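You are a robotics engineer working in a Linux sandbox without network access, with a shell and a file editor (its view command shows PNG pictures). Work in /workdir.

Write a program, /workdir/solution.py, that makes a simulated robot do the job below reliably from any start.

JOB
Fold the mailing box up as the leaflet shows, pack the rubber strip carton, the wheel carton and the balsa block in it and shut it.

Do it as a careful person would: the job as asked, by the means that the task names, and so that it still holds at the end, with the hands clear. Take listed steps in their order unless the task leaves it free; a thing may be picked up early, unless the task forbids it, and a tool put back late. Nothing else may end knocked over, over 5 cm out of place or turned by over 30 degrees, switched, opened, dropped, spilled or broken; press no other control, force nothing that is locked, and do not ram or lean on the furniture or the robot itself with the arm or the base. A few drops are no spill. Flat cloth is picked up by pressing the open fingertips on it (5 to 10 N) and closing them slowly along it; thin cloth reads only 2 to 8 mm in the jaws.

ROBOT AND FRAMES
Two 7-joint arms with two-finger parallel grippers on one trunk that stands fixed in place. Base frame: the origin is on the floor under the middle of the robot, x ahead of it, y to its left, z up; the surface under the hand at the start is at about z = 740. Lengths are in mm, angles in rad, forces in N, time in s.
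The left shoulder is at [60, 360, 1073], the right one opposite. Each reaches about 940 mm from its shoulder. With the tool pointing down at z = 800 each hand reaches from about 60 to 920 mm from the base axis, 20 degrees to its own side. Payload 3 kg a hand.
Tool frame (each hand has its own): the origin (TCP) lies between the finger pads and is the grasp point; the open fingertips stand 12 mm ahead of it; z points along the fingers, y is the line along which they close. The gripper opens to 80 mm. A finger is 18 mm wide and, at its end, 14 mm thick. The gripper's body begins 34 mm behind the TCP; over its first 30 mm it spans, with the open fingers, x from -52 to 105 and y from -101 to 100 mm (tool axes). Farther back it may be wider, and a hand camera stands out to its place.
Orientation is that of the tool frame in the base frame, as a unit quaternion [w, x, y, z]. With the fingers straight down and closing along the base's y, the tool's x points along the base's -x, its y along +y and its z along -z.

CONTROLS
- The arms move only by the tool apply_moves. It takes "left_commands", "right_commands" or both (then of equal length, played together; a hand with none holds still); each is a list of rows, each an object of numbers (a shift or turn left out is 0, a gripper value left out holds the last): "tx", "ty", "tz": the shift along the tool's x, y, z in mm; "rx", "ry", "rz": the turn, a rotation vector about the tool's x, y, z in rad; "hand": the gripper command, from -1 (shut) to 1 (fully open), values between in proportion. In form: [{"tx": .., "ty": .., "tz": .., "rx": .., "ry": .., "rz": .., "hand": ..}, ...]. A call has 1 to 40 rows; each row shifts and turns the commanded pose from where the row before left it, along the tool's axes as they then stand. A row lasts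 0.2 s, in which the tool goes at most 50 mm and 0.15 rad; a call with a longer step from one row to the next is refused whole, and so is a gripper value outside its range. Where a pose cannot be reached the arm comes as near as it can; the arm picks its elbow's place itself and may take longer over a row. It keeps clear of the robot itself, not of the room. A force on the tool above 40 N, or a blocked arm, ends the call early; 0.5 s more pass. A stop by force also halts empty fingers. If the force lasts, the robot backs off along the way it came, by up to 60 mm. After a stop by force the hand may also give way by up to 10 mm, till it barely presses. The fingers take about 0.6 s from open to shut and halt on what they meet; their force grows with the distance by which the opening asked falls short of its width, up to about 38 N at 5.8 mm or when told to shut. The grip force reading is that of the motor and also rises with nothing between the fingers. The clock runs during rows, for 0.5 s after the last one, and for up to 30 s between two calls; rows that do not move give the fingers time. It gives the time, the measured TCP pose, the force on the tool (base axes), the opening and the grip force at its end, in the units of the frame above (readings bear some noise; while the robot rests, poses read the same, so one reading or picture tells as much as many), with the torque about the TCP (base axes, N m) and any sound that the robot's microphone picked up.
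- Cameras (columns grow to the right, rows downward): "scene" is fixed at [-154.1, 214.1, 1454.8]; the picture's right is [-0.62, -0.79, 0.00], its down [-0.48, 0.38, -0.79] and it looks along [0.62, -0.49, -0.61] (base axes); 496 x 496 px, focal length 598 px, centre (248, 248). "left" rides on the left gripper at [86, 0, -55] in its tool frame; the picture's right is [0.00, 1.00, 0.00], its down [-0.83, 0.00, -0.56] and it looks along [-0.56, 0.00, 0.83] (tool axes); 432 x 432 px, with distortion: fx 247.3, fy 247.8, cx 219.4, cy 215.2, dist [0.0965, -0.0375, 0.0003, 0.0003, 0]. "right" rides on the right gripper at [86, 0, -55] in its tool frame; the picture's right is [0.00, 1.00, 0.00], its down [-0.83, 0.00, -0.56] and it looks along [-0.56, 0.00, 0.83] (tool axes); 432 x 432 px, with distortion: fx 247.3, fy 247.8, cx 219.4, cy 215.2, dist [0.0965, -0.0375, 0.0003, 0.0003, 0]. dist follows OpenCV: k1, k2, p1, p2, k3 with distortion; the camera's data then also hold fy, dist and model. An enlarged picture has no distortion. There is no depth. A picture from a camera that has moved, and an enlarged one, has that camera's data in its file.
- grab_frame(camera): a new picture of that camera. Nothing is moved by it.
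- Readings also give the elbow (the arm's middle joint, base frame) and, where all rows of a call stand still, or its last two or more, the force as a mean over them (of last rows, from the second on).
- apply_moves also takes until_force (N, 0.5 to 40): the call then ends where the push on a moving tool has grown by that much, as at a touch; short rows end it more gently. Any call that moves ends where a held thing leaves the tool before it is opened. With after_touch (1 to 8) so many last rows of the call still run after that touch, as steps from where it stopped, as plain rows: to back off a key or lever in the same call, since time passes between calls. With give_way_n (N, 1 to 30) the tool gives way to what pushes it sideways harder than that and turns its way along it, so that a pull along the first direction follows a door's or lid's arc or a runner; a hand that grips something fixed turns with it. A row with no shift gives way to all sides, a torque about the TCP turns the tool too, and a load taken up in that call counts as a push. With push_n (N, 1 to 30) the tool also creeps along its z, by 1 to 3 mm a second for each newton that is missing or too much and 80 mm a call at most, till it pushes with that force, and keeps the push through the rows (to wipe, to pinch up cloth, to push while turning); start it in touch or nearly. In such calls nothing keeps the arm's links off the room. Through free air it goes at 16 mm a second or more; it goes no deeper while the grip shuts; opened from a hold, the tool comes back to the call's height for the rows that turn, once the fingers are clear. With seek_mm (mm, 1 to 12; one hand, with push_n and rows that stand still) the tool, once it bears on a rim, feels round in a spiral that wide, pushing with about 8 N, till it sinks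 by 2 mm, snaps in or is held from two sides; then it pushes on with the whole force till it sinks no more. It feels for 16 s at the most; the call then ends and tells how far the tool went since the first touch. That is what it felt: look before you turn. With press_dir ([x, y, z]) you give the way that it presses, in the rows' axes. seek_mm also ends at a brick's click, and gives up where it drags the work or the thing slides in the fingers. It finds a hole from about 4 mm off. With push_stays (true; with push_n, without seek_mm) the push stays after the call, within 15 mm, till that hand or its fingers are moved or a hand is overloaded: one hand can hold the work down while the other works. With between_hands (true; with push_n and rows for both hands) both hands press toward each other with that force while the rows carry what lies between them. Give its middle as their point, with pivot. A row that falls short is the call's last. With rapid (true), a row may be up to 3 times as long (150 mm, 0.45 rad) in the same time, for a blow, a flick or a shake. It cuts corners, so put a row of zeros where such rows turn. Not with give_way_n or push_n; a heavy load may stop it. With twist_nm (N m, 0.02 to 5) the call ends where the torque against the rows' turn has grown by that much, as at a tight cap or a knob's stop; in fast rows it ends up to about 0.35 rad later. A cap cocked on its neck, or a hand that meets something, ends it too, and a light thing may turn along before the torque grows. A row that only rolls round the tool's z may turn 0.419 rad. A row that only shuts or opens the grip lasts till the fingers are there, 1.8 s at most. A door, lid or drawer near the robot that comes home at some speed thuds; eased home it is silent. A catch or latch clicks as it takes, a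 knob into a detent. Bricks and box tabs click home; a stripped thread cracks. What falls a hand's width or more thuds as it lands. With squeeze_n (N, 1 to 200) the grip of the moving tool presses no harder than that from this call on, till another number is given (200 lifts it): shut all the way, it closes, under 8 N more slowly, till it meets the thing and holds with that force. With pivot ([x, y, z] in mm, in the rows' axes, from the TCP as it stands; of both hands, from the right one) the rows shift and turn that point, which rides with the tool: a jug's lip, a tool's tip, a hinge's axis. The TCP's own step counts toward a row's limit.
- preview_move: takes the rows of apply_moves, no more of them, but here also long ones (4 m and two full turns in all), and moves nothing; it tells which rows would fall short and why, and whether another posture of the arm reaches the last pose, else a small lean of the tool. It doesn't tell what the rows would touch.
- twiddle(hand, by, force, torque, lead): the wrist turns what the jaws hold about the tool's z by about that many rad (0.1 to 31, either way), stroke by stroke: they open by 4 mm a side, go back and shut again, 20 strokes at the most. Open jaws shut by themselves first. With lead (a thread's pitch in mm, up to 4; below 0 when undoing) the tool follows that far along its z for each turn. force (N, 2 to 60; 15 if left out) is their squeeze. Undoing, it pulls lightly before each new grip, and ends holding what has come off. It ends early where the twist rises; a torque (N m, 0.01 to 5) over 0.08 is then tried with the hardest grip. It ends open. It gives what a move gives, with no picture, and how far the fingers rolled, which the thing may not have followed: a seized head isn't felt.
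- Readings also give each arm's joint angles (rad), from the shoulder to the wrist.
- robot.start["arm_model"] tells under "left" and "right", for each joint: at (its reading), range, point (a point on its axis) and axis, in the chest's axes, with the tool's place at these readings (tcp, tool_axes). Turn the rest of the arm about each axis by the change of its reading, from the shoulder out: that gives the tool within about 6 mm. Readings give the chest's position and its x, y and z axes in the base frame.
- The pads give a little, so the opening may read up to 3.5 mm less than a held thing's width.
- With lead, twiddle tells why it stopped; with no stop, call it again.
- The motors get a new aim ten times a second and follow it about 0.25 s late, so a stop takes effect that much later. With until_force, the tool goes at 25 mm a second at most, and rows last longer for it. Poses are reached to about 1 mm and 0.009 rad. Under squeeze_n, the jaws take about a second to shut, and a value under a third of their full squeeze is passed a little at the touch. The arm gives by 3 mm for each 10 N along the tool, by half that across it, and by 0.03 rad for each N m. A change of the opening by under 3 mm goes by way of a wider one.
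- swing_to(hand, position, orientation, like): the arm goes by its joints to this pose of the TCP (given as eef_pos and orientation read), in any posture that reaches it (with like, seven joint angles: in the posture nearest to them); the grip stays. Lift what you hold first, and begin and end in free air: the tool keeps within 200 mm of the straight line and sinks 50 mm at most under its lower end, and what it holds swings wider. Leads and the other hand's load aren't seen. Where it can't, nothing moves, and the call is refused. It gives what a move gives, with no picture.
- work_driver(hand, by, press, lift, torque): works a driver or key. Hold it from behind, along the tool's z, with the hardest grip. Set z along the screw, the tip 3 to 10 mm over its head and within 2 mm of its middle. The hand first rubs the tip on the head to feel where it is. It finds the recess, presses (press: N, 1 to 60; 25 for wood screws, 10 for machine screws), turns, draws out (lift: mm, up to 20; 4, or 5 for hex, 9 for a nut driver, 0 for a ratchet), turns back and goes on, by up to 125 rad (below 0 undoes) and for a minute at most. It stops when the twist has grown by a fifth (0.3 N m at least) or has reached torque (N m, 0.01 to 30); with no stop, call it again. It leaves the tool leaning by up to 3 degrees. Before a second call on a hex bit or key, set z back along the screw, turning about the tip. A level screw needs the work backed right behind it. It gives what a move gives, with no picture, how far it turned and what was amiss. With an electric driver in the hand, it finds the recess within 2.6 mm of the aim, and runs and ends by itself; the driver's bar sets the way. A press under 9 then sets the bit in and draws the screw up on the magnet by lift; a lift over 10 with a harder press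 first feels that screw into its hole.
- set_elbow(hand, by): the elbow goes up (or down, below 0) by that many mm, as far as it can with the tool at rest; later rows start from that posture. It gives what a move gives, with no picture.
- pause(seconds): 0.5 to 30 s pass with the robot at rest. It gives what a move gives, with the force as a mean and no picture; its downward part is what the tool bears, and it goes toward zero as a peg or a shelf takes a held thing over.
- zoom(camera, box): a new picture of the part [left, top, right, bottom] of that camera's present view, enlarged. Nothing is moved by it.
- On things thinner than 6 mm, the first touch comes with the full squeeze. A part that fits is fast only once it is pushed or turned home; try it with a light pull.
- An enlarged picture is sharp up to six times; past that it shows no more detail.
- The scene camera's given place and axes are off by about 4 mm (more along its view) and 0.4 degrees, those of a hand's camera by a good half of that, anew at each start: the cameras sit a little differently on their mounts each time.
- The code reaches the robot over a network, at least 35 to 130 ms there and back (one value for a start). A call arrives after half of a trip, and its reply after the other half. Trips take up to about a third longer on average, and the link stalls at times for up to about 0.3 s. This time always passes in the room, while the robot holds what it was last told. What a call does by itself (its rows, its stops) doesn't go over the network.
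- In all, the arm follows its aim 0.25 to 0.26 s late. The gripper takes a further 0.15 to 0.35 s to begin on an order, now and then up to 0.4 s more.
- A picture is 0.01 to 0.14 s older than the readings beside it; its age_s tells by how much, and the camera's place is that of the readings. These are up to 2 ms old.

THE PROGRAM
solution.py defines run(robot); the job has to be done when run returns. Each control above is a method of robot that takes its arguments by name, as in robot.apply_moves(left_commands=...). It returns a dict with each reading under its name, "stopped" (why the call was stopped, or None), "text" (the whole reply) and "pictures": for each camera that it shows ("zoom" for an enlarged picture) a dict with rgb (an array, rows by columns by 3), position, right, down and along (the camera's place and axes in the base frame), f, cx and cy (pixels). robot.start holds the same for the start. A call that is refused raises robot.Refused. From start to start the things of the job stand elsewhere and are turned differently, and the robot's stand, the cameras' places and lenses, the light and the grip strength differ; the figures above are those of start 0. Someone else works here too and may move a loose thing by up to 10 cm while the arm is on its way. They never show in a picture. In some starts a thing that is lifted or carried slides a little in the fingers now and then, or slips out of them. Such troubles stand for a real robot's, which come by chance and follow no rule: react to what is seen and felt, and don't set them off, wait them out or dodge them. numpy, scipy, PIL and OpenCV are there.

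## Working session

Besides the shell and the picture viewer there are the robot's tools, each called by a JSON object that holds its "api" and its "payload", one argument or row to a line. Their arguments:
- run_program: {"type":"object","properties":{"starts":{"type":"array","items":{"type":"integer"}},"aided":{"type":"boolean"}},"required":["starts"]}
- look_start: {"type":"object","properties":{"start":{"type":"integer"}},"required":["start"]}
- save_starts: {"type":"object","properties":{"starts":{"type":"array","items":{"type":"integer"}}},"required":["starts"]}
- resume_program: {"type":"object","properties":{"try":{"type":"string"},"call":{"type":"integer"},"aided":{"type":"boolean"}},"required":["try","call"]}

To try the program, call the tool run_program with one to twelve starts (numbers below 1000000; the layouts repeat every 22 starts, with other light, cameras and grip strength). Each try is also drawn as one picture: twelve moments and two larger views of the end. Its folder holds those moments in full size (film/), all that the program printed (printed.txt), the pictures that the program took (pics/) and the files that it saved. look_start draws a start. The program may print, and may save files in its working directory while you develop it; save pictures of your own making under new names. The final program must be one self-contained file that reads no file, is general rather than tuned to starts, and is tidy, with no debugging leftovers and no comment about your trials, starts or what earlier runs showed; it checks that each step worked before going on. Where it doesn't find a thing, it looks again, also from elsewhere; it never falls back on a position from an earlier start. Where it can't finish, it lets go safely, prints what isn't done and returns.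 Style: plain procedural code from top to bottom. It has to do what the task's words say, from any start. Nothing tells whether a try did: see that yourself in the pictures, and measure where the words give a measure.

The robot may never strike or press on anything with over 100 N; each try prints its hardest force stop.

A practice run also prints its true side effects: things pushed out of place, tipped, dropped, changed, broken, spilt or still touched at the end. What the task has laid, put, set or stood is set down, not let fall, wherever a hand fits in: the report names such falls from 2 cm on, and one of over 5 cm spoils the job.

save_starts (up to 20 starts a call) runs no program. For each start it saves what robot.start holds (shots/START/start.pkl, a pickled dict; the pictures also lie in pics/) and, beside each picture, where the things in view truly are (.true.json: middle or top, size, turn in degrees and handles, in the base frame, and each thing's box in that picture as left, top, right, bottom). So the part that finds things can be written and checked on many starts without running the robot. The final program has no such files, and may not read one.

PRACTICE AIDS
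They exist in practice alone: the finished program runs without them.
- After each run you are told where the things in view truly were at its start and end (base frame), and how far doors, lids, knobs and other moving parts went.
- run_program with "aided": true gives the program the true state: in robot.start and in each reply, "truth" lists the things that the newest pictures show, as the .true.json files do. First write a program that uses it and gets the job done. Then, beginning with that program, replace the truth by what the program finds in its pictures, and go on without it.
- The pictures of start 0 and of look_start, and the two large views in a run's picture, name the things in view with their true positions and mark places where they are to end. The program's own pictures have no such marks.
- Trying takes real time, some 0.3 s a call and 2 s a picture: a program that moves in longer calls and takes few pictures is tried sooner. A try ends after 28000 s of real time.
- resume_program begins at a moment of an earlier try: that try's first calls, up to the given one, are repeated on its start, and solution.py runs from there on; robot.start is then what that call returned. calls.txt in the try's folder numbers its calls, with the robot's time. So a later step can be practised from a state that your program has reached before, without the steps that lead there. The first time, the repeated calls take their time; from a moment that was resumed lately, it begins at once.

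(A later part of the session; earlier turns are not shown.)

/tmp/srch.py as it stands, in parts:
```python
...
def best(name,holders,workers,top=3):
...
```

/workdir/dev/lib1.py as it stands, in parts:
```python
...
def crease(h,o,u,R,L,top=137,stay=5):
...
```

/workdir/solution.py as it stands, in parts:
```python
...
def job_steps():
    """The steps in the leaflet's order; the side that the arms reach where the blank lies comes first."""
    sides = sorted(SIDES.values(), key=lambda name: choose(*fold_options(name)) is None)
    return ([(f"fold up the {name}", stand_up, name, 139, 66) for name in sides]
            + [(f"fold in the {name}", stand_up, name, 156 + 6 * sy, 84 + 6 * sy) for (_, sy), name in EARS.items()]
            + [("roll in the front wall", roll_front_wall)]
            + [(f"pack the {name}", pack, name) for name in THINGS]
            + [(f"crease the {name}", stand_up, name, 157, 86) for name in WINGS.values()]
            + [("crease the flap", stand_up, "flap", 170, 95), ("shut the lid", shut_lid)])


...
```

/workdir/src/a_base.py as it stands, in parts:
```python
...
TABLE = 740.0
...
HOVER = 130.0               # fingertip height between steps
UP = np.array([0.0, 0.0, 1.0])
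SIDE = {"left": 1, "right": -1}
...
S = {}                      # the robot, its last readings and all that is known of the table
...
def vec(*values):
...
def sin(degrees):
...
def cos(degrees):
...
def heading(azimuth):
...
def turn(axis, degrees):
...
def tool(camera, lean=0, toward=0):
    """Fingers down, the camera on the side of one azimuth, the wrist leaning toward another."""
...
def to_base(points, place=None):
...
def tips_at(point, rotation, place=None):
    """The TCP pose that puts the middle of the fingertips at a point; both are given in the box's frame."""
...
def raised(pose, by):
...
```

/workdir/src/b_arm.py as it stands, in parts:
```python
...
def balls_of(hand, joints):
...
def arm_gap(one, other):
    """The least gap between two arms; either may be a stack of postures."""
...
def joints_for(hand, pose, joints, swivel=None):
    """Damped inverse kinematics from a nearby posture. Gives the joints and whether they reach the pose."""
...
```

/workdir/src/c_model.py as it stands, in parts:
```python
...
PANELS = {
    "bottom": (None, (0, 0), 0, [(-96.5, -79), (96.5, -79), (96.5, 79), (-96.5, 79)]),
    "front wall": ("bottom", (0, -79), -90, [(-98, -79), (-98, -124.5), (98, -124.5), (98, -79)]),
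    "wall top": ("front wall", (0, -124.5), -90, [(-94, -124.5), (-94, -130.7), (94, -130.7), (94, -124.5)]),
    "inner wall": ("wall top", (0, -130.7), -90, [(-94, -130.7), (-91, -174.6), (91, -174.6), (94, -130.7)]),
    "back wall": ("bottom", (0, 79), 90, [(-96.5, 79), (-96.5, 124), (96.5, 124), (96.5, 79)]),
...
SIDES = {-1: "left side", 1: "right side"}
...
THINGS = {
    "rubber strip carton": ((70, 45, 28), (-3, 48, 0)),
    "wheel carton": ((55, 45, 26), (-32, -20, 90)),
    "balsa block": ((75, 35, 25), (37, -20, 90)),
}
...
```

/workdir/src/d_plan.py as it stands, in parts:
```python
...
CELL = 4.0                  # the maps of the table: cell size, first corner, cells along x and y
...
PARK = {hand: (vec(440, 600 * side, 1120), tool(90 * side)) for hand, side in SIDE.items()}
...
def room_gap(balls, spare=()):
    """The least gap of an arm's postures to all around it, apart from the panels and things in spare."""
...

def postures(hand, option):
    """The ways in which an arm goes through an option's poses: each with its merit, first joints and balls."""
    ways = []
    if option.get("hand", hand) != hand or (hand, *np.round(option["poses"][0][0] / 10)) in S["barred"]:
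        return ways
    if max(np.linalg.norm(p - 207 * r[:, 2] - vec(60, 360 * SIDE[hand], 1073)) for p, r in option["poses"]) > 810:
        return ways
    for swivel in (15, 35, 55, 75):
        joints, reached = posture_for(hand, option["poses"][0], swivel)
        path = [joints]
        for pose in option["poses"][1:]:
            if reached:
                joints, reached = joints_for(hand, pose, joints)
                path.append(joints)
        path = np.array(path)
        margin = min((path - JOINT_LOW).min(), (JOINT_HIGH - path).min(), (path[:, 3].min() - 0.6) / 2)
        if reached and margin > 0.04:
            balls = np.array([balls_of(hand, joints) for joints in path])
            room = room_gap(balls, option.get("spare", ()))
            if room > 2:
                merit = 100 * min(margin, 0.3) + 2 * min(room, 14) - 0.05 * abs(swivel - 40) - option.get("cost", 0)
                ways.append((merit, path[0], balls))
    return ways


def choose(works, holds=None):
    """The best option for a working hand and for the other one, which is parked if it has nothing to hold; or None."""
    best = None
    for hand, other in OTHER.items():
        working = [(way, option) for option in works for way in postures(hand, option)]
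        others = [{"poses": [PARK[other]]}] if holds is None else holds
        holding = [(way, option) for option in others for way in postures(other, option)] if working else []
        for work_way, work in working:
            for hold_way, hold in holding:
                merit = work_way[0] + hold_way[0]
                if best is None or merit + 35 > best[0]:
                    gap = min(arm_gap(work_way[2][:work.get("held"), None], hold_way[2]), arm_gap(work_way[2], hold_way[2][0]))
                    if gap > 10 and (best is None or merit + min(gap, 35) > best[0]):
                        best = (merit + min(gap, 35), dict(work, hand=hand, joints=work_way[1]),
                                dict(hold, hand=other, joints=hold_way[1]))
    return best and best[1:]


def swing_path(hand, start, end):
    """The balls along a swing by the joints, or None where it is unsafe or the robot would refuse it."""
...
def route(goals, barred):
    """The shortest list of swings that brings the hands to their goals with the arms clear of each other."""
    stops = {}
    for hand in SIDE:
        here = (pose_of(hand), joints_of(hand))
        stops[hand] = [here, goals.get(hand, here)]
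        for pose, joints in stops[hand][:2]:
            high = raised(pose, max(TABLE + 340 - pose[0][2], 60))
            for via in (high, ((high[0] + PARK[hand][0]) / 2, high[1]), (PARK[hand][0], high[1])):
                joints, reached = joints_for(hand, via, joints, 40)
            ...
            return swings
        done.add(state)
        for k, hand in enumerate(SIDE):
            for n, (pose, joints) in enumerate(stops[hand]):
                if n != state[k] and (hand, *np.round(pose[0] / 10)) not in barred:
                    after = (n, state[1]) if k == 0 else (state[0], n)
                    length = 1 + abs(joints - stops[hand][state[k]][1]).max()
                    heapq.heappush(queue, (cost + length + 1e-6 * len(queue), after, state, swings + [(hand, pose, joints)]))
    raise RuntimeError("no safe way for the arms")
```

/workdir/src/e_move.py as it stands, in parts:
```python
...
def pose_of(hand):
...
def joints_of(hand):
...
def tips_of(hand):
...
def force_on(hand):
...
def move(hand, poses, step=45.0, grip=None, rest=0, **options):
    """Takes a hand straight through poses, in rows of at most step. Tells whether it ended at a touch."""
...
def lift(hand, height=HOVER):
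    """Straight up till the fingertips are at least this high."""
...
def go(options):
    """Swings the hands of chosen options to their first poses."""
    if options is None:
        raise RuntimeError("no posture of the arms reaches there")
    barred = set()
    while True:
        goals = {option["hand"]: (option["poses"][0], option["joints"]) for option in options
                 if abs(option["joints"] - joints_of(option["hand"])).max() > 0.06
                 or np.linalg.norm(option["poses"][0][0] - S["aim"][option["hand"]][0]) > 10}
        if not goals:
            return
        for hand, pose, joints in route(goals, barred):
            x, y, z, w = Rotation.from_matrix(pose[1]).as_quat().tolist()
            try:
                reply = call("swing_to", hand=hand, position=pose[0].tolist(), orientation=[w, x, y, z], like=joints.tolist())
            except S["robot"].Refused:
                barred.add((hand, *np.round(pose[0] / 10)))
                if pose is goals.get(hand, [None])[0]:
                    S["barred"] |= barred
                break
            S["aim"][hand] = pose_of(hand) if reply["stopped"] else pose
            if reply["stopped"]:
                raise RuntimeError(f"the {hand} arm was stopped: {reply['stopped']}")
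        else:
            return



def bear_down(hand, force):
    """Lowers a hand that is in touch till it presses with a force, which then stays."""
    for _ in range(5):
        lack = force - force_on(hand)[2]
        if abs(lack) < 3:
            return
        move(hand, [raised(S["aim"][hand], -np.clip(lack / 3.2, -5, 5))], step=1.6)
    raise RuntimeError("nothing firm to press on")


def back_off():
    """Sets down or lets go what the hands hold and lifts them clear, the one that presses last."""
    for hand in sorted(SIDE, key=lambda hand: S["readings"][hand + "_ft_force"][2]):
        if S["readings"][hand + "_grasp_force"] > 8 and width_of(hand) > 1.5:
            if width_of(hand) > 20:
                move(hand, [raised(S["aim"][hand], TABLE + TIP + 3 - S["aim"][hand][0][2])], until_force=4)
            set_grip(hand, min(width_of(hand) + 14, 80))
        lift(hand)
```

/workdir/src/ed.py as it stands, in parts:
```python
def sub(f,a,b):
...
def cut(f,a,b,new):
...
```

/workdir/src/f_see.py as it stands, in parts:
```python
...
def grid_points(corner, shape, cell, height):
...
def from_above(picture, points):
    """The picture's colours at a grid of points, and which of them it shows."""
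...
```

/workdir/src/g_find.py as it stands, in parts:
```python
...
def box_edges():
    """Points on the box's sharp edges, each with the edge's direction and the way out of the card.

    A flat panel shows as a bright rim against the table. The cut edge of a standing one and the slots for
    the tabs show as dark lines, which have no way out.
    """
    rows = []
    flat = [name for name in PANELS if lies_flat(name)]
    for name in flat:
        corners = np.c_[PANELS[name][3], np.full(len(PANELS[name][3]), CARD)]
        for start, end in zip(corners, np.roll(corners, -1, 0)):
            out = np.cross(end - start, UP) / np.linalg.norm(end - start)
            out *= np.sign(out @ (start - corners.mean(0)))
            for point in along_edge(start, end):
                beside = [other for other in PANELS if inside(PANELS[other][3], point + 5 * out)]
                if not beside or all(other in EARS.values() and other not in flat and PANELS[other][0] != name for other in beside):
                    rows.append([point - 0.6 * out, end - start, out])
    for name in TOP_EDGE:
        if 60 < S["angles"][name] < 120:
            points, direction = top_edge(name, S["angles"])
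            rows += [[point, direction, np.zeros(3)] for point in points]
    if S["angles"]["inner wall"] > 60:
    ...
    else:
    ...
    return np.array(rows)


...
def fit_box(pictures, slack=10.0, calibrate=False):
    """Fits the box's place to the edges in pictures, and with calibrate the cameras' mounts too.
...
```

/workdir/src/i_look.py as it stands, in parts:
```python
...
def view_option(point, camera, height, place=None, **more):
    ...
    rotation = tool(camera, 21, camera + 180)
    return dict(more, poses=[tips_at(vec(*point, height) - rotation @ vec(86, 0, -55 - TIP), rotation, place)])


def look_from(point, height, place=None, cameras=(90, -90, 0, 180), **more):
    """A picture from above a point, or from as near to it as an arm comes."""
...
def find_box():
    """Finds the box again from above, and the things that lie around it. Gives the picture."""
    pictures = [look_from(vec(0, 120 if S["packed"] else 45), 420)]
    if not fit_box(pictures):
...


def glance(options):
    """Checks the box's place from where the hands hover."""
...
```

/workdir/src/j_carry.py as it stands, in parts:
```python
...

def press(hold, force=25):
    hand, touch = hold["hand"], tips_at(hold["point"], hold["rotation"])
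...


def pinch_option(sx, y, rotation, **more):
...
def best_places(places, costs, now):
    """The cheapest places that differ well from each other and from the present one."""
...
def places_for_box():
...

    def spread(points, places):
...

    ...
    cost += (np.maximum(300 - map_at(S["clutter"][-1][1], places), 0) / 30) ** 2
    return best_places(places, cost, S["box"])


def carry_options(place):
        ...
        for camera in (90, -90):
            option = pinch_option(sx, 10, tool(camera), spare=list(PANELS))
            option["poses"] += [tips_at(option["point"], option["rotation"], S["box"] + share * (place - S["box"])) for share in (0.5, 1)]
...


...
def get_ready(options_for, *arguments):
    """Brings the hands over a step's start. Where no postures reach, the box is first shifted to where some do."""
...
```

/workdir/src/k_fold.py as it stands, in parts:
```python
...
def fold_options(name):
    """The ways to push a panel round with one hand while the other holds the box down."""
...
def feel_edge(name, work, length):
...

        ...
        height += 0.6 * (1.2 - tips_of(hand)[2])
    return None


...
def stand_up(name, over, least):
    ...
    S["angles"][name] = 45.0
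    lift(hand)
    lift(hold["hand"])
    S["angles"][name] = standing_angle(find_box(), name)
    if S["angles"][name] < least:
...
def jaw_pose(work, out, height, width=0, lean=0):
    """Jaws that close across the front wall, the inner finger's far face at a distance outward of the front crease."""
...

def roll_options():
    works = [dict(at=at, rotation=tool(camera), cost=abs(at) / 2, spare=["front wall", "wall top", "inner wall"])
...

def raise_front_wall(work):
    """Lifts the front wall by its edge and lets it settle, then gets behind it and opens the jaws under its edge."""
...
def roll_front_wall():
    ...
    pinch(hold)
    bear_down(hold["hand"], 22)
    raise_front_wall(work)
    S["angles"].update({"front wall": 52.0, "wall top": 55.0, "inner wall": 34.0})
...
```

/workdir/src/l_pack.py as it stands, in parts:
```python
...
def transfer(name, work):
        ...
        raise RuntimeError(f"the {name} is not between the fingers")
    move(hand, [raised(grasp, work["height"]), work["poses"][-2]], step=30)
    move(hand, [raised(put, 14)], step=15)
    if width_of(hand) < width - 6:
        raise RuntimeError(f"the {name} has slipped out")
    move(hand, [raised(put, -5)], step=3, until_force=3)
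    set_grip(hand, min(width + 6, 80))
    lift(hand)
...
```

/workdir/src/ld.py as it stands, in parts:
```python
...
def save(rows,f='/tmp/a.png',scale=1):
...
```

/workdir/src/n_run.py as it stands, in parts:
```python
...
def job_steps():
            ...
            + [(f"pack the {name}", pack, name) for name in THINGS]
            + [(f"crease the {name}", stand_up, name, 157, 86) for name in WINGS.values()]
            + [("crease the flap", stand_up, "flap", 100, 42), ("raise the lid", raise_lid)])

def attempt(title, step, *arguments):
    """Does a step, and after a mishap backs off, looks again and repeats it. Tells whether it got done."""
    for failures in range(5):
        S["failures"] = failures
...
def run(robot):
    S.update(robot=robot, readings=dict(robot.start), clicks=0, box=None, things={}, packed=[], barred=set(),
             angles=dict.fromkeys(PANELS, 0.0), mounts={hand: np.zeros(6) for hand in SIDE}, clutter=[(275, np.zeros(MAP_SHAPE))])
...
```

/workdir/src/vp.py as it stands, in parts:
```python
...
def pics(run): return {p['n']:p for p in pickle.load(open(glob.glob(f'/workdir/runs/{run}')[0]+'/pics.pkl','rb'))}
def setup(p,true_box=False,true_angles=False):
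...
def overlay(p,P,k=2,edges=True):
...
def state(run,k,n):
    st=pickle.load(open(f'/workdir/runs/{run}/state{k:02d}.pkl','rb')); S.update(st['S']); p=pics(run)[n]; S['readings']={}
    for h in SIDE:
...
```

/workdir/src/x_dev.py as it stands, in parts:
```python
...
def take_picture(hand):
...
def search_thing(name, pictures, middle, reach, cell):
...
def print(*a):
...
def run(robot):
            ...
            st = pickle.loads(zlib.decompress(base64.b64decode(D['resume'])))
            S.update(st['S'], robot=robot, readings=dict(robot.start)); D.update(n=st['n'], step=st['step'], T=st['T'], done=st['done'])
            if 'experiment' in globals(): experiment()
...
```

```bash
cd /workdir/src; ./lg 049_start3 47 54 171 | cut -c1-130; ./lg 049_start3 91 94 171| cut -c1-130; grep -n "STOP" ../runs/0[45]*/log.txt | grep -v "until\|touch\|push" | cut -c1-150; sed -n 33,36p ../runs/049_start3/calls.txt | cut -c1-300; python3 - <<'P'
import sys; sys.argv=['x']
exec(open('/workdir/src/vp.py').read())
p=pics('049_start3')[24]; print(p['joints']); setup(p); print(S['box'], arm_gap(*[balls_of(h,p['joints'][h]) for h in SIDE]))
P
```

```text
47 r [10.2 -52.1 2.8] F [-4.6 -1.4 19.6] w 44.3 | o [-0.2 0.2 -0.4] | | [-0.5 -0.6] yaw 0.3
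48 r [10.3 -52. 2.7] F [-9.7 -2.1 25.4] w 44.3 | o [0.2 0.2 0.5] | | [-0.5 -0.6] yaw 0.3
49 l [-168. 61.1 3.2] F [0.1 -0.3 0.2] w 0.0 | o [-8.5 -1.6 24.4] | | [0. 0.3] yaw 0.3
50 l [-164.2 62.1 2.4] F [0.7 0.9 -0.8] w 0.0 | o [-8.4 -2.2 24.6] | | [0. 0.3] yaw 0.3
51 l [-158.4 61.8 1.6] F [0.1 0.5 0.1] w 0.0 | o [-8.2 -2.6 24.8] | | [0. 0.3] yaw 0.3
52 l [-154.5 62.5 1.4] F [-0.4 -1.4 -0.5] w 0.0 | o [-8.2 -1.9 25.2] | | [0. 0.3] yaw 0.3
53 l [-152.6 62.8 1.] F [-5.8 2.5 1.2] w 0.0 | o [-4.7 -0.9 23.5] | | [0.9 -0.3] yaw -0.7
54 STOP apply_moves stopped in row 3 (right hand): the force on the tool passed its limit at 40 N (the readings are from after the
54 l [-150. 63.5 1.3] F [-0.6 -0.1 0.1] w 0.0 | o [0.3 -0.7 1.2] | | [3.9 -1.1] yaw -0.7
54 PRINT fold up the left side: the left hand did not get through: stopped in row 3 (right hand): the force on the tool passed its
91 l [-158.6 61.2 1.3] F [0.1 0.2 0.2] w 0.0 | o [-5.1 -0.8 22.3] | | [0.7 -0.4] yaw -0.2
92 l [-154.3 61.8 0.7] F [0.4 -0.5 0.1] w 0.0 | o [-5.6 -0.4 22.2] | | [0.7 -0.4] yaw -0.2
93 l [-152.3 62.4 0.8] F [-5.9 0.6 -0.2] w 0.0 | o [-1.8 -0.5 21.2] | | [1.6 -0.9] yaw -0.2
94 STOP apply_moves stopped in row 3 (right hand): the force on the tool passed its limit at 40 N (the readings are from after the
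94 l [-150.6 63. 1.1] F [0.7 -0.6 0.2] w 0.0 | o [0.4 0.5 0.7] | | [3.8 -1.1] yaw -1.2
94 PRINT fold up the left side: the left hand did not get through: stopped in row 3 (right hand): the force on the tool passed its
../runs/047_start1/log.txt:121:[131 224s] STOP apply_moves stopped in row 4 (right hand): the force on the tool passed its limit at 40 N (the readings
../runs/047_start1/log.txt:137:[145 248s] STOP apply_moves stopped in row 4 (right hand): the force on the tool passed its limit at 40 N (the readings
../runs/047_start1/log.txt:157:[163 289s] STOP apply_moves stopped in row 4 (left hand): the force on the tool passed its limit at 40 N (the readings 
../runs/047_start1/log.txt:222:[228 414s] STOP apply_moves stopped in row 15 (left hand): the force on the tool passed its limit at 40 N (the readings
../runs/047_start1/log.txt:239:[243 444s] STOP apply_moves stopped in row 18 (right hand): the force on the tool passed its limit at 42 N (the reading
../runs/047_start1/log.txt:274:[276 505s] STOP apply_moves stopped in row 4 (left hand): the force on the tool passed its limit at 40 N (the readings 
../runs/047_start1/log.txt:308:[306 565s] STOP apply_moves stopped in row 4 (left hand): the force on the tool passed its limit at 40 N (the readings 
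../runs/047_start1/log.txt:326:[322 593s] STOP apply_moves stopped in row 4 (left hand): the force on the tool passed its limit at 40 N (the readings 
../runs/048_start13/log.txt:95:[105 229s] STOP apply_moves stopped in row 17 (right hand): the force on the tool passed its limit at 40 N (the reading
../runs/048_start13/log.txt:209:[223 474s] STOP apply_moves stopped in row 7 (left hand): the force on the tool changed by as much as was asked; the c
../runs/048_start13/log.txt:220:[233 494s] STOP apply_moves stopped in row 7 (left hand): the force on the tool changed by as much as was asked; the c
../runs/048_start13/log.txt:233:[245 520s] STOP apply_moves stopped in row 7 (right hand): the force on the tool changed by as much as was asked; the 
../runs/048_start13/log.txt:244:[257 546s] STOP apply_moves stopped in row 7 (left hand): the force on the tool changed by as much as was asked; the c
../runs/048_start13/log.txt:257:[269 569s] STOP apply_moves stopped in row 6 (right hand): the force on the tool changed by as much as was asked; the 
../runs/048_start13/log.txt:297:[311 648s] STOP apply_moves stopped in row 3 (left hand): the force on the tool passed its limit at 40 N (the readings
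../runs/048_start13/log.txt:307:[318 657s] STOP apply_moves stopped in row 3 (left hand): the force on the tool passed its limit at 40 N (the readings
../runs/048_start13/log.txt:317:[325 666s] STOP apply_moves stopped in row 3 (left hand): the force on the tool passed its limit at 40 N (the readings
../runs/048_start13/log.txt:327:[332 676s] STOP apply_moves stopped in row 3 (left hand): the force on the tool passed its limit at 40 N (the readings
../runs/048_start13/log.txt:337:[339 685s] STOP apply_moves stopped in row 3 (left hand): the force on the tool passed its limit at 40 N (the readings
../runs/048_start9/log.txt:194:[207 423s] STOP apply_moves stopped in row 6 (right hand): the force on the tool passed its limit at 52 N (the readings
../runs/048_start9/log.txt:221:[235 468s] STOP apply_moves stopped in row 6 (right hand): the force on the tool passed its limit at 46 N (the readings
../runs/049_start0/log.txt:98:[97 205s] STOP apply_moves stopped in row 18 (left hand): the force on the tool passed its limit at 40 N (the readings a
../runs/049_start0/log.txt:235:[232 508s] STOP apply_moves stopped in row 7 (right hand): the force on the tool changed by as much as was asked; the c
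../runs/049_start0/log.txt:246:[243 529s] STOP apply_moves stopped in row 7 (right hand): the force on the tool changed by as much as was asked; the c
../runs/049_start0/log.txt:273:[272 590s] STOP apply_moves stopped in row 7 (right hand): the force on the tool changed by as much as was asked; the c
../runs/049_start13/log.txt:179:[186 410s] STOP apply_moves stopped in row 6 (right hand): the force on the tool passed its limit at 49 N (the reading
../runs/049_start3/log.txt:28:[34 74s] STOP apply_moves stopped in row 3 (right hand): the force on the tool passed its limit at 40 N (the readings ar
../runs/049_start3/log.txt:48:[54 105s] STOP apply_moves stopped in row 3 (right hand): the force on the tool passed its limit at 40 N (the readings a
../runs/049_start3/log.txt:68:[74 136s] STOP apply_moves stopped in row 3 (right hand): the force on the tool passed its limit at 40 N (the readings a
../runs/049_start3/log.txt:88:[94 167s] STOP apply_moves stopped in row 3 (right hand): the force on the tool passed its limit at 40 N (the readings a
../runs/049_start3/log.txt:269:[267 529s] STOP apply_moves stopped in row 5 (right hand): the force on the tool passed its limit at 50 N (the readings
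../runs/049_start9/log.txt:188:[193 400s] STOP apply_moves stopped in row 5 (right hand): the force on the tool passed its limit at 46 N (the readings
../runs/053_start13/log.txt:14:[384 798s] STOP apply_moves stopped in row 2 (left hand): the force on the tool passed its limit at 46 N (the readings 
33 72.7 s apply_moves
34 73.7 s apply_moves
35 75.2 s apply_moves
36 76.6 s apply_moves
{'left': array([-0.78,  0.59,  1.46,  2.54, -0.92,  0.77,  0.44]), 'right': array([-0.19,  1.05,  1.14,  1.64, -1.03,  1.17, -0.95])}
[546.98  98.37  34.43] 20.484860851167753
```

```bash
cd /workdir/src; cat > /tmp/t.py <<'P'
import sys; sys.argv=['x']
exec(open('/workdir/src/vp.py').read())
state('049_start2',4,88); ch=choose(*fold_options('right front ear')); o=ch[0]; hand='right'
stops=[(pose_of(hand),joints_of(hand)),(o['poses'][0],o['joints'])]
for pose, joints in stops[:2]:
    high = raised(pose, max(TABLE + 340 - pose[0][2], 60))
    for via in (high, ((high[0] + PARK[hand][0]) / 2, high[1]), (PARK[hand][0], high[1])):
        joints, reached = joints_for(hand, via, joints, 40)
        print(via[0],joints,reached,room_gap(balls_of(hand,joints)[None]))
        if reached: stops.append((via, joints))
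for i,a in enumerate(stops):
    print(i,[int(swing_path(hand,a[1],b[1]) is not None) for b in stops])
a,b=stops[5],stops[1]
path=np.array([balls_of(hand,j) for j in np.linspace(a[1],b[1],12)]); print([round(room_gap(p[None])) for p in path])
P
python3 /tmp/t.py
```

```text
[ 440.16 -600.07 1180.38] [-2.51  0.67  2.23  2.13 -0.52  1.48 -1.69] True 156.568211763553
[ 440.08 -600.03 1150.19] [-2.52  0.68  2.2   2.2  -0.54  1.41 -1.68] True 154.71891800348502
[ 440. -600. 1120.] [-2.51  0.69  2.15  2.26 -0.57  1.34 -1.66] True 152.79558752746775
[ 672.86  128.26 1080.  ] [ 0.53  1.12  0.77  0.35 -0.7   1.75 -1.08] False 112.41448915377009
[ 556.43 -235.87 1100.  ] [ 2.86  1.72  1.26  0.1  -2.86 -0.57  2.07] False 87.6898859270209
[ 440. -600. 1120.] [ 2.86  1.72  0.8   0.1  -2.86 -0.57  2.07] False 17.890007376972108
0 [1, 0, 1, 1, 1]
1 [0, 1, 0, 0, 0]
2 [1, 0, 1, 1, 1]
3 [1, 0, 1, 1, 1]
4 [1, 0, 1, 1, 1]Traceback (most recent call last):
  File "/tmp/t.py", line 13, in <module>
    a,b=stops[5],stops[1]
        ~~~~~^^^
IndexError: list index out of range
```

```bash
cd /workdir/src; tail -12 ../runs/049_start0/log.txt | cut -c1-200; tail -4 ../runs/049_start0/calls.txt; ls ../runs/049_start0/film; python3 -c "
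from PIL import Image
im=Image.open('../runs/049_start0/film.png'); print(im.size); im.crop((0,600,1280,1000)).save('/tmp/a.png')"
```

```text
[299 653s] thing balsa block [ 476. -462.    0.] score 0.21 err [ 1. 10.] -1
[299 653s] PRINT pack the balsa block: the balsa block has moved
[299 653s] go l- r-
[303 662s] fit True (146, 147) moved [ 0.1  0.1 -0. ] box off [0.7 0.7] yaw -0.2 z 0 tilt 0
[303 662s] go r0@0,0 l-
[307 672s] thing balsa block None score 0.13 
[307 672s] go r- l-
[309 679s] thing balsa block [ 476. -472.    0.] score 0.68 err [1. 0.] -1
[309 679s] PRINT pack the balsa block: the balsa block is not where it was
[309 679s] FAILED pack the balsa block cpu 8 LS89 RS90 LF90 RF90 LB95 RB93 FW89 WT87 IW92 box off [0.7 0.7] yaw -0.2 z 0 tilt 0
[309 679s] go l- r-
[310 685s] PRINT Not done: pack the balsa block, crease the left wing, crease the right wing, crease the flap, shut the lid
307 672.5 s grab_frame
308 679.4 s swing_to
309 679.5 s grab_frame
310 685.0 s swing_to
00_0s.png
01_25s.png
02_65s.png
03_98s.png
04_124s.png
05_158s.png
06_211s.png
07_268s.png
08_343s.png
09_432s.png
10_566s.png
11_685s.png
(1280, 1000)
```

View /tmp/a.png

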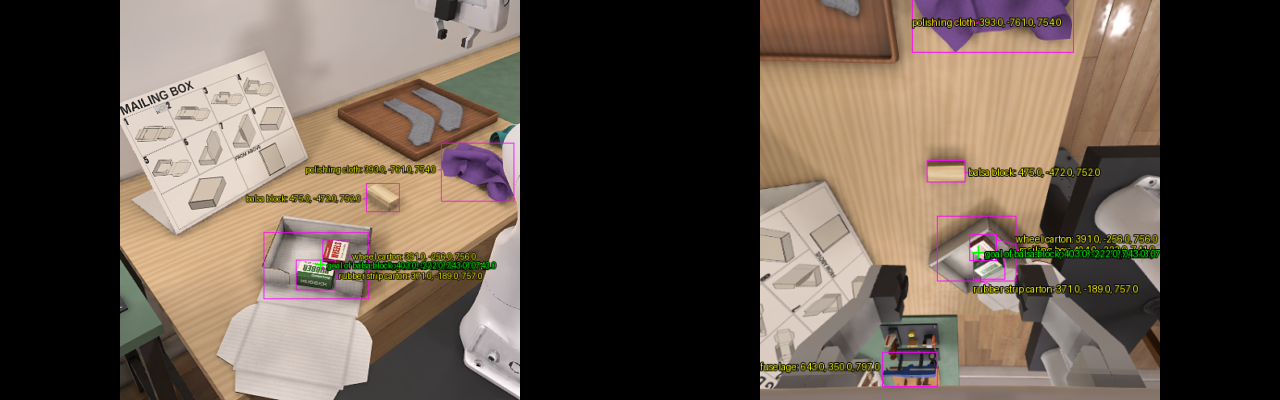

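```bash
cd /workdir/src; cat > m_lid.py <<'P'


# ---------------------------------------------------------------- the lid

def on_lid(back, slope, along):
    """A point (y, z) of the lid's outer face, with the back wall at an angle and the lid at a slope to the table."""
    return vec(79, 1.5) + 45 * heading(back)[:2] + along * heading(slope)[:2] + 1.5 * heading(slope - 90)[:2]


def on_flap(slope, flap):
    """The point of the flap's outer face at which it is pushed, with the back wall upright."""
    return vec(79, 46.5) + 148 * heading(slope)[:2] + 25 * heading(slope + flap)[:2] + 1.5 * heading(slope + flap - 90)[:2]


def finger_pose(option, y, z, lean):
    """An open hand that leans away from the box, with the near corners of its fingertips at a point (y, z)."""
    away = option["away"]
    return tips_at(vec(option["at"], y + away * 9 * cos(lean), z - 9 * sin(lean)), turn(heading(180), away * lean) @ option["rotation"])


def lid_options():
    """One hand works the lid with one finger while the rest of it passes beside the box; the other is at the front wall."""
    works = [dict(at=125 * sx, away=1, pair=sx, rotation=tool(camera), spare=list(PANELS)) for sx in SIDES for camera in (90, -90)]
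    holds = [dict(at=25 * sx, away=-1, pair=sx, rotation=tool(-90), spare=list(PANELS)) for sx in SIDES]
    for work in works:
        ways = (305, HOVER, 0), (305, 21, 0), (230, 110, 0), (155, 150, 0), (300, 55, 25), (215, 90, 25), (124, 122, 25), (126, 9, 25), (40, 53, 25)
        work["poses"] = [finger_pose(work, *way) for way in ways]
    for hold in holds:
        hold["poses"] = [finger_pose(hold, *way) for way in ((-110, HOVER, 40), (-80.5, 39, 40), (-116, 90, 15), (-66, 55, 15))]
    return works, holds


def raise_lid(work):
    """Lifts the lid by its flap, gets behind it, swings it upright and then raises the back wall by their crease."""
    hand = work["hand"]

    def round_crease(ways):
        return [finger_pose(work, 124 + radius * cos(angle), 1.5 + radius * sin(angle), lean) for radius, angle, lean in ways]

    move(hand, [finger_pose(work, 305, 21, 0)], grip=80)
    move(hand, round_crease([(166, 7.3, 0), (153, 9.5, 0)]), step=6, rest=2)
    S["angles"]["lid"] = max(S["angles"]["lid"], 25.0)
    move(hand, round_crease([(152, angle, 0) for angle in (15, 25, 35, 45, 55, 65, 78)]), step=12, rest=3)
    move(hand, round_crease([(156, 60, 0), (170, 40, 0), (200, 25, 15), (190, 16, 25)]), step=25)
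    move(hand, round_crease([(125, angle, 25) for angle in (18, 30, 45)] + [(124, 60, 25), (123, 75, 25), (122, 89, 25)]), step=12, rest=3)
    move(hand, [finger_pose(work, y, z, 25) for y, z in ((123, 70), (126, 30), (130, 9.5))], step=15)
    bite = 0                                    # the finger lifts the crease by friction, so it has to bear on it
    for y in np.arange(126, 112, -2.5):
        move(hand, [finger_pose(work, y, 9.5, 25)], step=3, rest=3)
        if force_on(hand)[1] > 4:
            bite = 126 - y
            break
    S["angles"].update({"back wall": 50.0, "lid": 45.0})
    arc = (8, 86, 8, 1), (20, 86, 8, 1), (35, 88, 8, 0.9), (50, 98, 8, 0.7), (65, 115, 8, 0.5), (80, 133, 9, 0.4), (89, 145, 11, 0.4)
    move(hand, [finger_pose(work, *on_lid(back, slope, along) - [share * bite, 0], 25) for back, slope, along, share in arc], step=5, rest=3)


def shut_lid():
    """Brings the lid over, tucks its flap in behind the inner wall and presses it home."""
    chosen = work, hold = get_ready(lid_options)
    hand, other = work["hand"], hold["hand"]
    glance(chosen)
    move(other, [finger_pose(hold, -92, 39, 40)], grip=80)
    move(other, [finger_pose(hold, -80.5, 39, 40)], step=4)
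    raise_lid(work)
    move(hand, [finger_pose(work, *on_lid(90, slope, along), 25) for slope, along in ((150, 25), (155, 32), (160, 35))], step=5, rest=4)
    if not 1.5 < np.linalg.norm(force_on(hand)) < 14:
        raise RuntimeError("the lid does not come over")
    move(other, [finger_pose(hold, -110, 42, 40), finger_pose(hold, -116, 90, 15), finger_pose(hold, *on_flap(160, 40), 15)], step=20)
    move(other, [finger_pose(hold, *on_flap(160, flap), 15) for flap in (60, 75, 90)], step=4)
    move(hand, [finger_pose(work, *on_lid(90, 165, 35), 25)], step=4)
    move(other, [finger_pose(hold, *on_flap(slope, 108), 15) for slope in (161, 167)], step=3, rest=2)
    move(hand, [finger_pose(work, *on_lid(90, 174, 35), 25)], step=3)
    move(other, [finger_pose(hold, -82, 60, 15), finger_pose(hold, -110, 75, 25), hold["poses"][0]], step=15)
    bear_down(hand, 13)
    home = tips_of(hand)[2] < 53.5
    lift(hand, 200)
    colours, shown = from_above(find_box(), to_base(grid_points((-70, -55), (36, 28), CELL, 48 - TABLE)))
    if not home or not shown.any() or (colours[shown][:, 0] > -0.22).mean() > 0.05:     # the things or the table still show
        raise RuntimeError("the lid does not stay shut")
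    S["angles"].update({"back wall": 90.0, "lid": 90.0, "flap": 90.0})
P
python3 - <<'P'
from ed import *
sub('n_run.py','("raise the lid", raise_lid)','("shut the lid", shut_lid)')
sub('n_run.py','name, 157, 86)','name, 160, 87)')
sub('n_run.py','''    for failures in range(5):''','''    S["tried"] = []
    for failures in range(7):''')
sub('n_run.py','barred=set(),','tried=[],')
sub('d_plan.py','''def postures(hand, option):''','''def key_of(hand, option):
    return hand, *(np.round(option.get(field, 0), 1).tobytes() for field in ("rotation", "point", "at"))


def postures(hand, option):''')
sub('d_plan.py','''    if option.get("hand", hand) != hand or (hand, *np.round(option["poses"][0][0] / 10)) in S["barred"]:
        return ways
    if max(np.linalg.norm(p - 207 * r[:, 2] - vec(60, 360 * SIDE[hand], 1073)) for p, r in option["poses"]) > 810:
        return ways
''','''    reach = max(np.linalg.norm(p - 207 * r[:, 2] - vec(60, 360 * SIDE[hand], 1073)) for p, r in option["poses"])
    if option.get("hand", hand) != hand or reach > 810:
        return ways
    cost = option.get("cost", 0) + 20 * S["tried"].count(key_of(hand, option))      # a repeated step is done another way
''')
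sub('d_plan.py','''- 0.05 * abs(swivel - 40) - option.get("cost", 0)''','''- 0.05 * abs(swivel - 40) - cost''')
sub('d_plan.py','''                if best is None or merit + 35 > best[0]:
                    gap = min(arm_gap(work_way[2][:work.get("held"), None], hold_way[2]), arm_gap(work_way[2], hold_way[2][0]))
''','''                if work.get("pair") == hold.get("pair") and (best is None or merit + 35 > best[0]):
                    gap = arm_gap(work_way[2][:, None], hold_way[2])
''')
sub('d_plan.py','''            for via in (high, ((high[0] + PARK[hand][0]) / 2, high[1]), (PARK[hand][0], high[1])):
                joints, reached = joints_for(hand, via, joints, 40)
                if reached:
                    stops[hand].append((via, joints))
''','''            drawn_in = 0.85 * high[0] + 0.15 * vec(60, 360 * SIDE[hand], high[0][2] - 400)
            for via in (drawn_in, high[0], (high[0] + PARK[hand][0]) / 2, PARK[hand][0]):
                there, reached = joints_for(hand, (via, pose[1]), joints, 40)
                if reached:
                    joints = there
                    stops[hand].append(((via, pose[1]), joints))
''')
sub('d_plan.py','''    raise RuntimeError("no safe way for the arms")''','''    return None''')
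sub('d_plan.py','''with the arms clear of each other."""''','''with the arms clear of each other, or None."""''')
sub('e_move.py','''    barred = set()
''','''    barred, keys = set(), [key_of(option["hand"], option) for option in options]
    S["tried"] += keys
''')
sub('e_move.py','''        if not goals:
            return
        for hand, pose, joints in route(goals, barred):''','''        swings = route(goals, barred) if goals else []
        if swings is None:
            S["tried"] += 2 * keys
            raise RuntimeError("no safe way for the arms")
        for hand, pose, joints in swings:''')
sub('e_move.py','''                if pose is goals.get(hand, [None])[0]:
                    S["barred"] |= barred
''','')
cut('e_move.py','\ndef bear_down','def back_off','''def bear_down(hand, force):
    """Lowers a hand that is in touch till it presses straight down with a force, which then stays."""
    for _ in range(6):
        lack = force * UP - S["readings"][hand + "_ft_force"]
        if abs(lack[2]) < 2.5 and np.linalg.norm(lack) < 5:
            return
        move(hand, [(S["aim"][hand][0] - np.clip(lack / 3.2, -5, 5), S["aim"][hand][1])], step=1.6)
    if force_on(hand)[2] < force / 2:
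        raise RuntimeError("nothing firm to press on")


''')
sub('j_carry.py','force=25','force=19')
sub('j_carry.py','grip=34','grip=30 if S["packed"] else 44')
sub('j_carry.py','pinch_option(sx, 10,','pinch_option(sx, 28,')
sub('j_carry.py','''    return best_places(places, cost, S["box"])''','''    cost += (np.maximum(210 - spread(rim, places)[..., 0].min(1), 0) / 20) ** 2
    return best_places(places, cost, S["box"])''')
sub('c_model.py','(-32, -20, 90)','(-44, -14, 90)')
sub('c_model.py','(37, -20, 90)','(32, -24, 0)')
sub('i_look.py','''    return dict(more, poses=[tips_at(vec(*point, height)''','''    return dict(more, rotation=rotation, point=point, poses=[tips_at(vec(*point, height)''')
sub('i_look.py','''    pictures = [look_from(vec(0, 120 if S["packed"] else 45), 420)]''','''    pictures = [look_from(vec(0, 0 if S["angles"]["lid"] else 120 if S["packed"] else 45), 420)]''')
sub('g_find.py','''        if 60 < S["angles"][name] < 120:''','''        if 60 < S["angles"][name] < 120 and (PANELS[name][0] != "lid" or "lid" in flat):''')
cut('k_fold.py','def roll_options','def raise_front_wall','''def side_pose(work, out, height):
    """Shut fingertips outward of the side that the other hand does not hold."""
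    return tips_at(vec(-work["pair"] * (107 + out), -50, height), work["rotation"])


def roll_options():
    works = [dict(at=at, pair=sx, rotation=tool(camera), cost=abs(at) / 2, spare=["front wall", "wall top", "inner wall", SIDES[-sx]])
             for at in (-25, -5, 5, 25) for sx in SIDES for camera in (0, 180)]
    for work in works:
        work["poses"] = [jaw_pose(work, 109, HOVER), side_pose(work, 26, 35), jaw_pose(work, 109, 1), jaw_pose(work, 0, 85, 44), jaw_pose(work, -40, 6, 44)]
    return works, [pinch_option(sx, 50, tool(90, 15, 90), pair=sx, spare=[SIDES[sx]]) for sx in SIDES]


''')
sub('k_fold.py','''    bear_down(hold["hand"], 22)
''','''    bear_down(hold["hand"], 20)
    move(hand, [side_pose(work, 26, 85), side_pose(work, 26, 35)], grip=0)      # a side that sags lifts its ear into the roll
    move(hand, [side_pose(work, 0, 35)], step=6, rest=5)
    move(hand, [side_pose(work, 16, 40), side_pose(work, 16, 85), jaw_pose(work, 109, 85)])
''')
sub('l_pack.py','''    move(hand, [raised(grasp, work["height"]), work["poses"][-2]], step=30)
    move(hand, [raised(put, 14)], step=15)
''','''    try:
        move(hand, [raised(grasp, work["height"]), work["poses"][-2]], step=30)
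        move(hand, [raised(put, 14)], step=15)
    finally:
        S["things"][name] = vec(*pose_of(hand)[0][:2], place[2])
''')
sub('l_pack.py','''    lift(hand)
    S["things"][name] = work["place"]''','''    lift(hand)
    S["things"][name] = work["place"]
    search_thing(name, [take_picture(hand)], work["place"], 90, 2)''')
sub('x_dev.py',"S.update(st['S'], robot","S.update(st['S'], tried=[], robot")
sub('vt.py','barred=set()','tried=[]'); sub('vp.py','barred=set()','tried=[]'); sub('vp.py',"S.update(st['S']);","S.update(st['S'],tried=[]);")
P
cat dry.sh; python3 - <<'P'
import sys; sys.argv=['x']
exec(open('/workdir/src/vp.py').read())
state('049_start2',4,88); ch=choose(*fold_options('right front ear')); print([(h,p[0]) for h,p,j in route({o['hand']:(o['poses'][0],o['joints']) for o in ch},set())])
for run in ('057_start13','054_start13'):
    A=pics(run); p=A[max(A)]; P=setup(p); S['packed']=list(THINGS); S['angles'].update({'back wall':50,'lid':45}); print(fit_box([P]),S['fit'])
    colours, shown = from_above(P, to_base(grid_points((-70, -55), (36, 28), CELL, 48 - TABLE))); print((colours[shown][:, 0] > -0.22).mean(),shown.mean())
P
```

```text
cd /workdir/src; export OMP_NUM_THREADS=1 OPENBLAS_NUM_THREADS=1; (python3 dry.py $1 > /tmp/d1.txt 2>&1 &  python3 dry.py $2 > /tmp/d2.txt 2>&1; wait); cat /tmp/d1.txt /tmp/d2.txt
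[('left', array([508.98, 263.73, 882.3 ])), ('right', array([ 580.93,   55.02, 1020.  ])), ('right', array([672.86, 128.26, 882.3 ]))]
False (42, 118)
0.0 1.0
False (56, 118)
0.23015873015873015 1.0
```

```bash
cd /workdir/src; python3 - <<'P'
import sys; sys.argv=['x']
exec(open('/workdir/src/vp.py').read())
ims=[]
for run in ('057_start13','054_start13'):
    A=pics(run); p=A[max(A)]; P=setup(p); S['packed']=list(THINGS); S['angles'].update({'back wall':50,'lid':45}); 
    t=p['T']['mailing box inside']; print(t, S['box'],S['angles'])
    S['box']=vec(*t['top'][:2],t['yaw']); S['box'][:2]=to_base(vec(0,-2,0))[:2]
    b=S['box'].copy(); print(fit_box([P]),S['fit'],S['box']-b)
    ims.append(overlay(p,P,3)[150:750,300:950])
save([ims])
P
```

```text
{'name': 'mailing box inside', 'top': [606.0, 46.0, 743.0], 'size': [166.0, 121.0], 'yaw': 38.0} [599.2   60.34  39.71] {'bottom': 0.0, 'front wall': 89.0, 'wall top': 87.0, 'inner wall': 94.0, 'back wall': 50, 'lid': 45, 'flap': np.float64(57.0), 'left side': 89.0, 'left wing': np.float64(89.0), 'left front ear': 89.0, 'left back ear': np.float64(92.0), 'right side': 89.0, 'right wing': np.float64(93.0), 'right front ear': 89.0, 'right back ear': np.float64(91.0)}
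False (35, 118) [0. 0. 0.]
{'name': 'mailing box inside', 'top': [598.0, 61.0, 743.0], 'size': [166.0, 121.0], 'yaw': 39.0} [598.76  61.11  39.86] {'bottom': 0.0, 'front wall': 89.0, 'wall top': 87.0, 'inner wall': 94.0, 'back wall': 50, 'lid': 45, 'flap': np.float64(101.0), 'left side': 89.0, 'left wing': np.float64(89.0), 'left front ear': 89.0, 'left back ear': np.float64(92.0), 'right side': 89.0, 'right wing': np.float64(93.0), 'right front ear': 89.0, 'right back ear': np.float64(91.0)}
False (56, 118) [0. 0. 0.]
```

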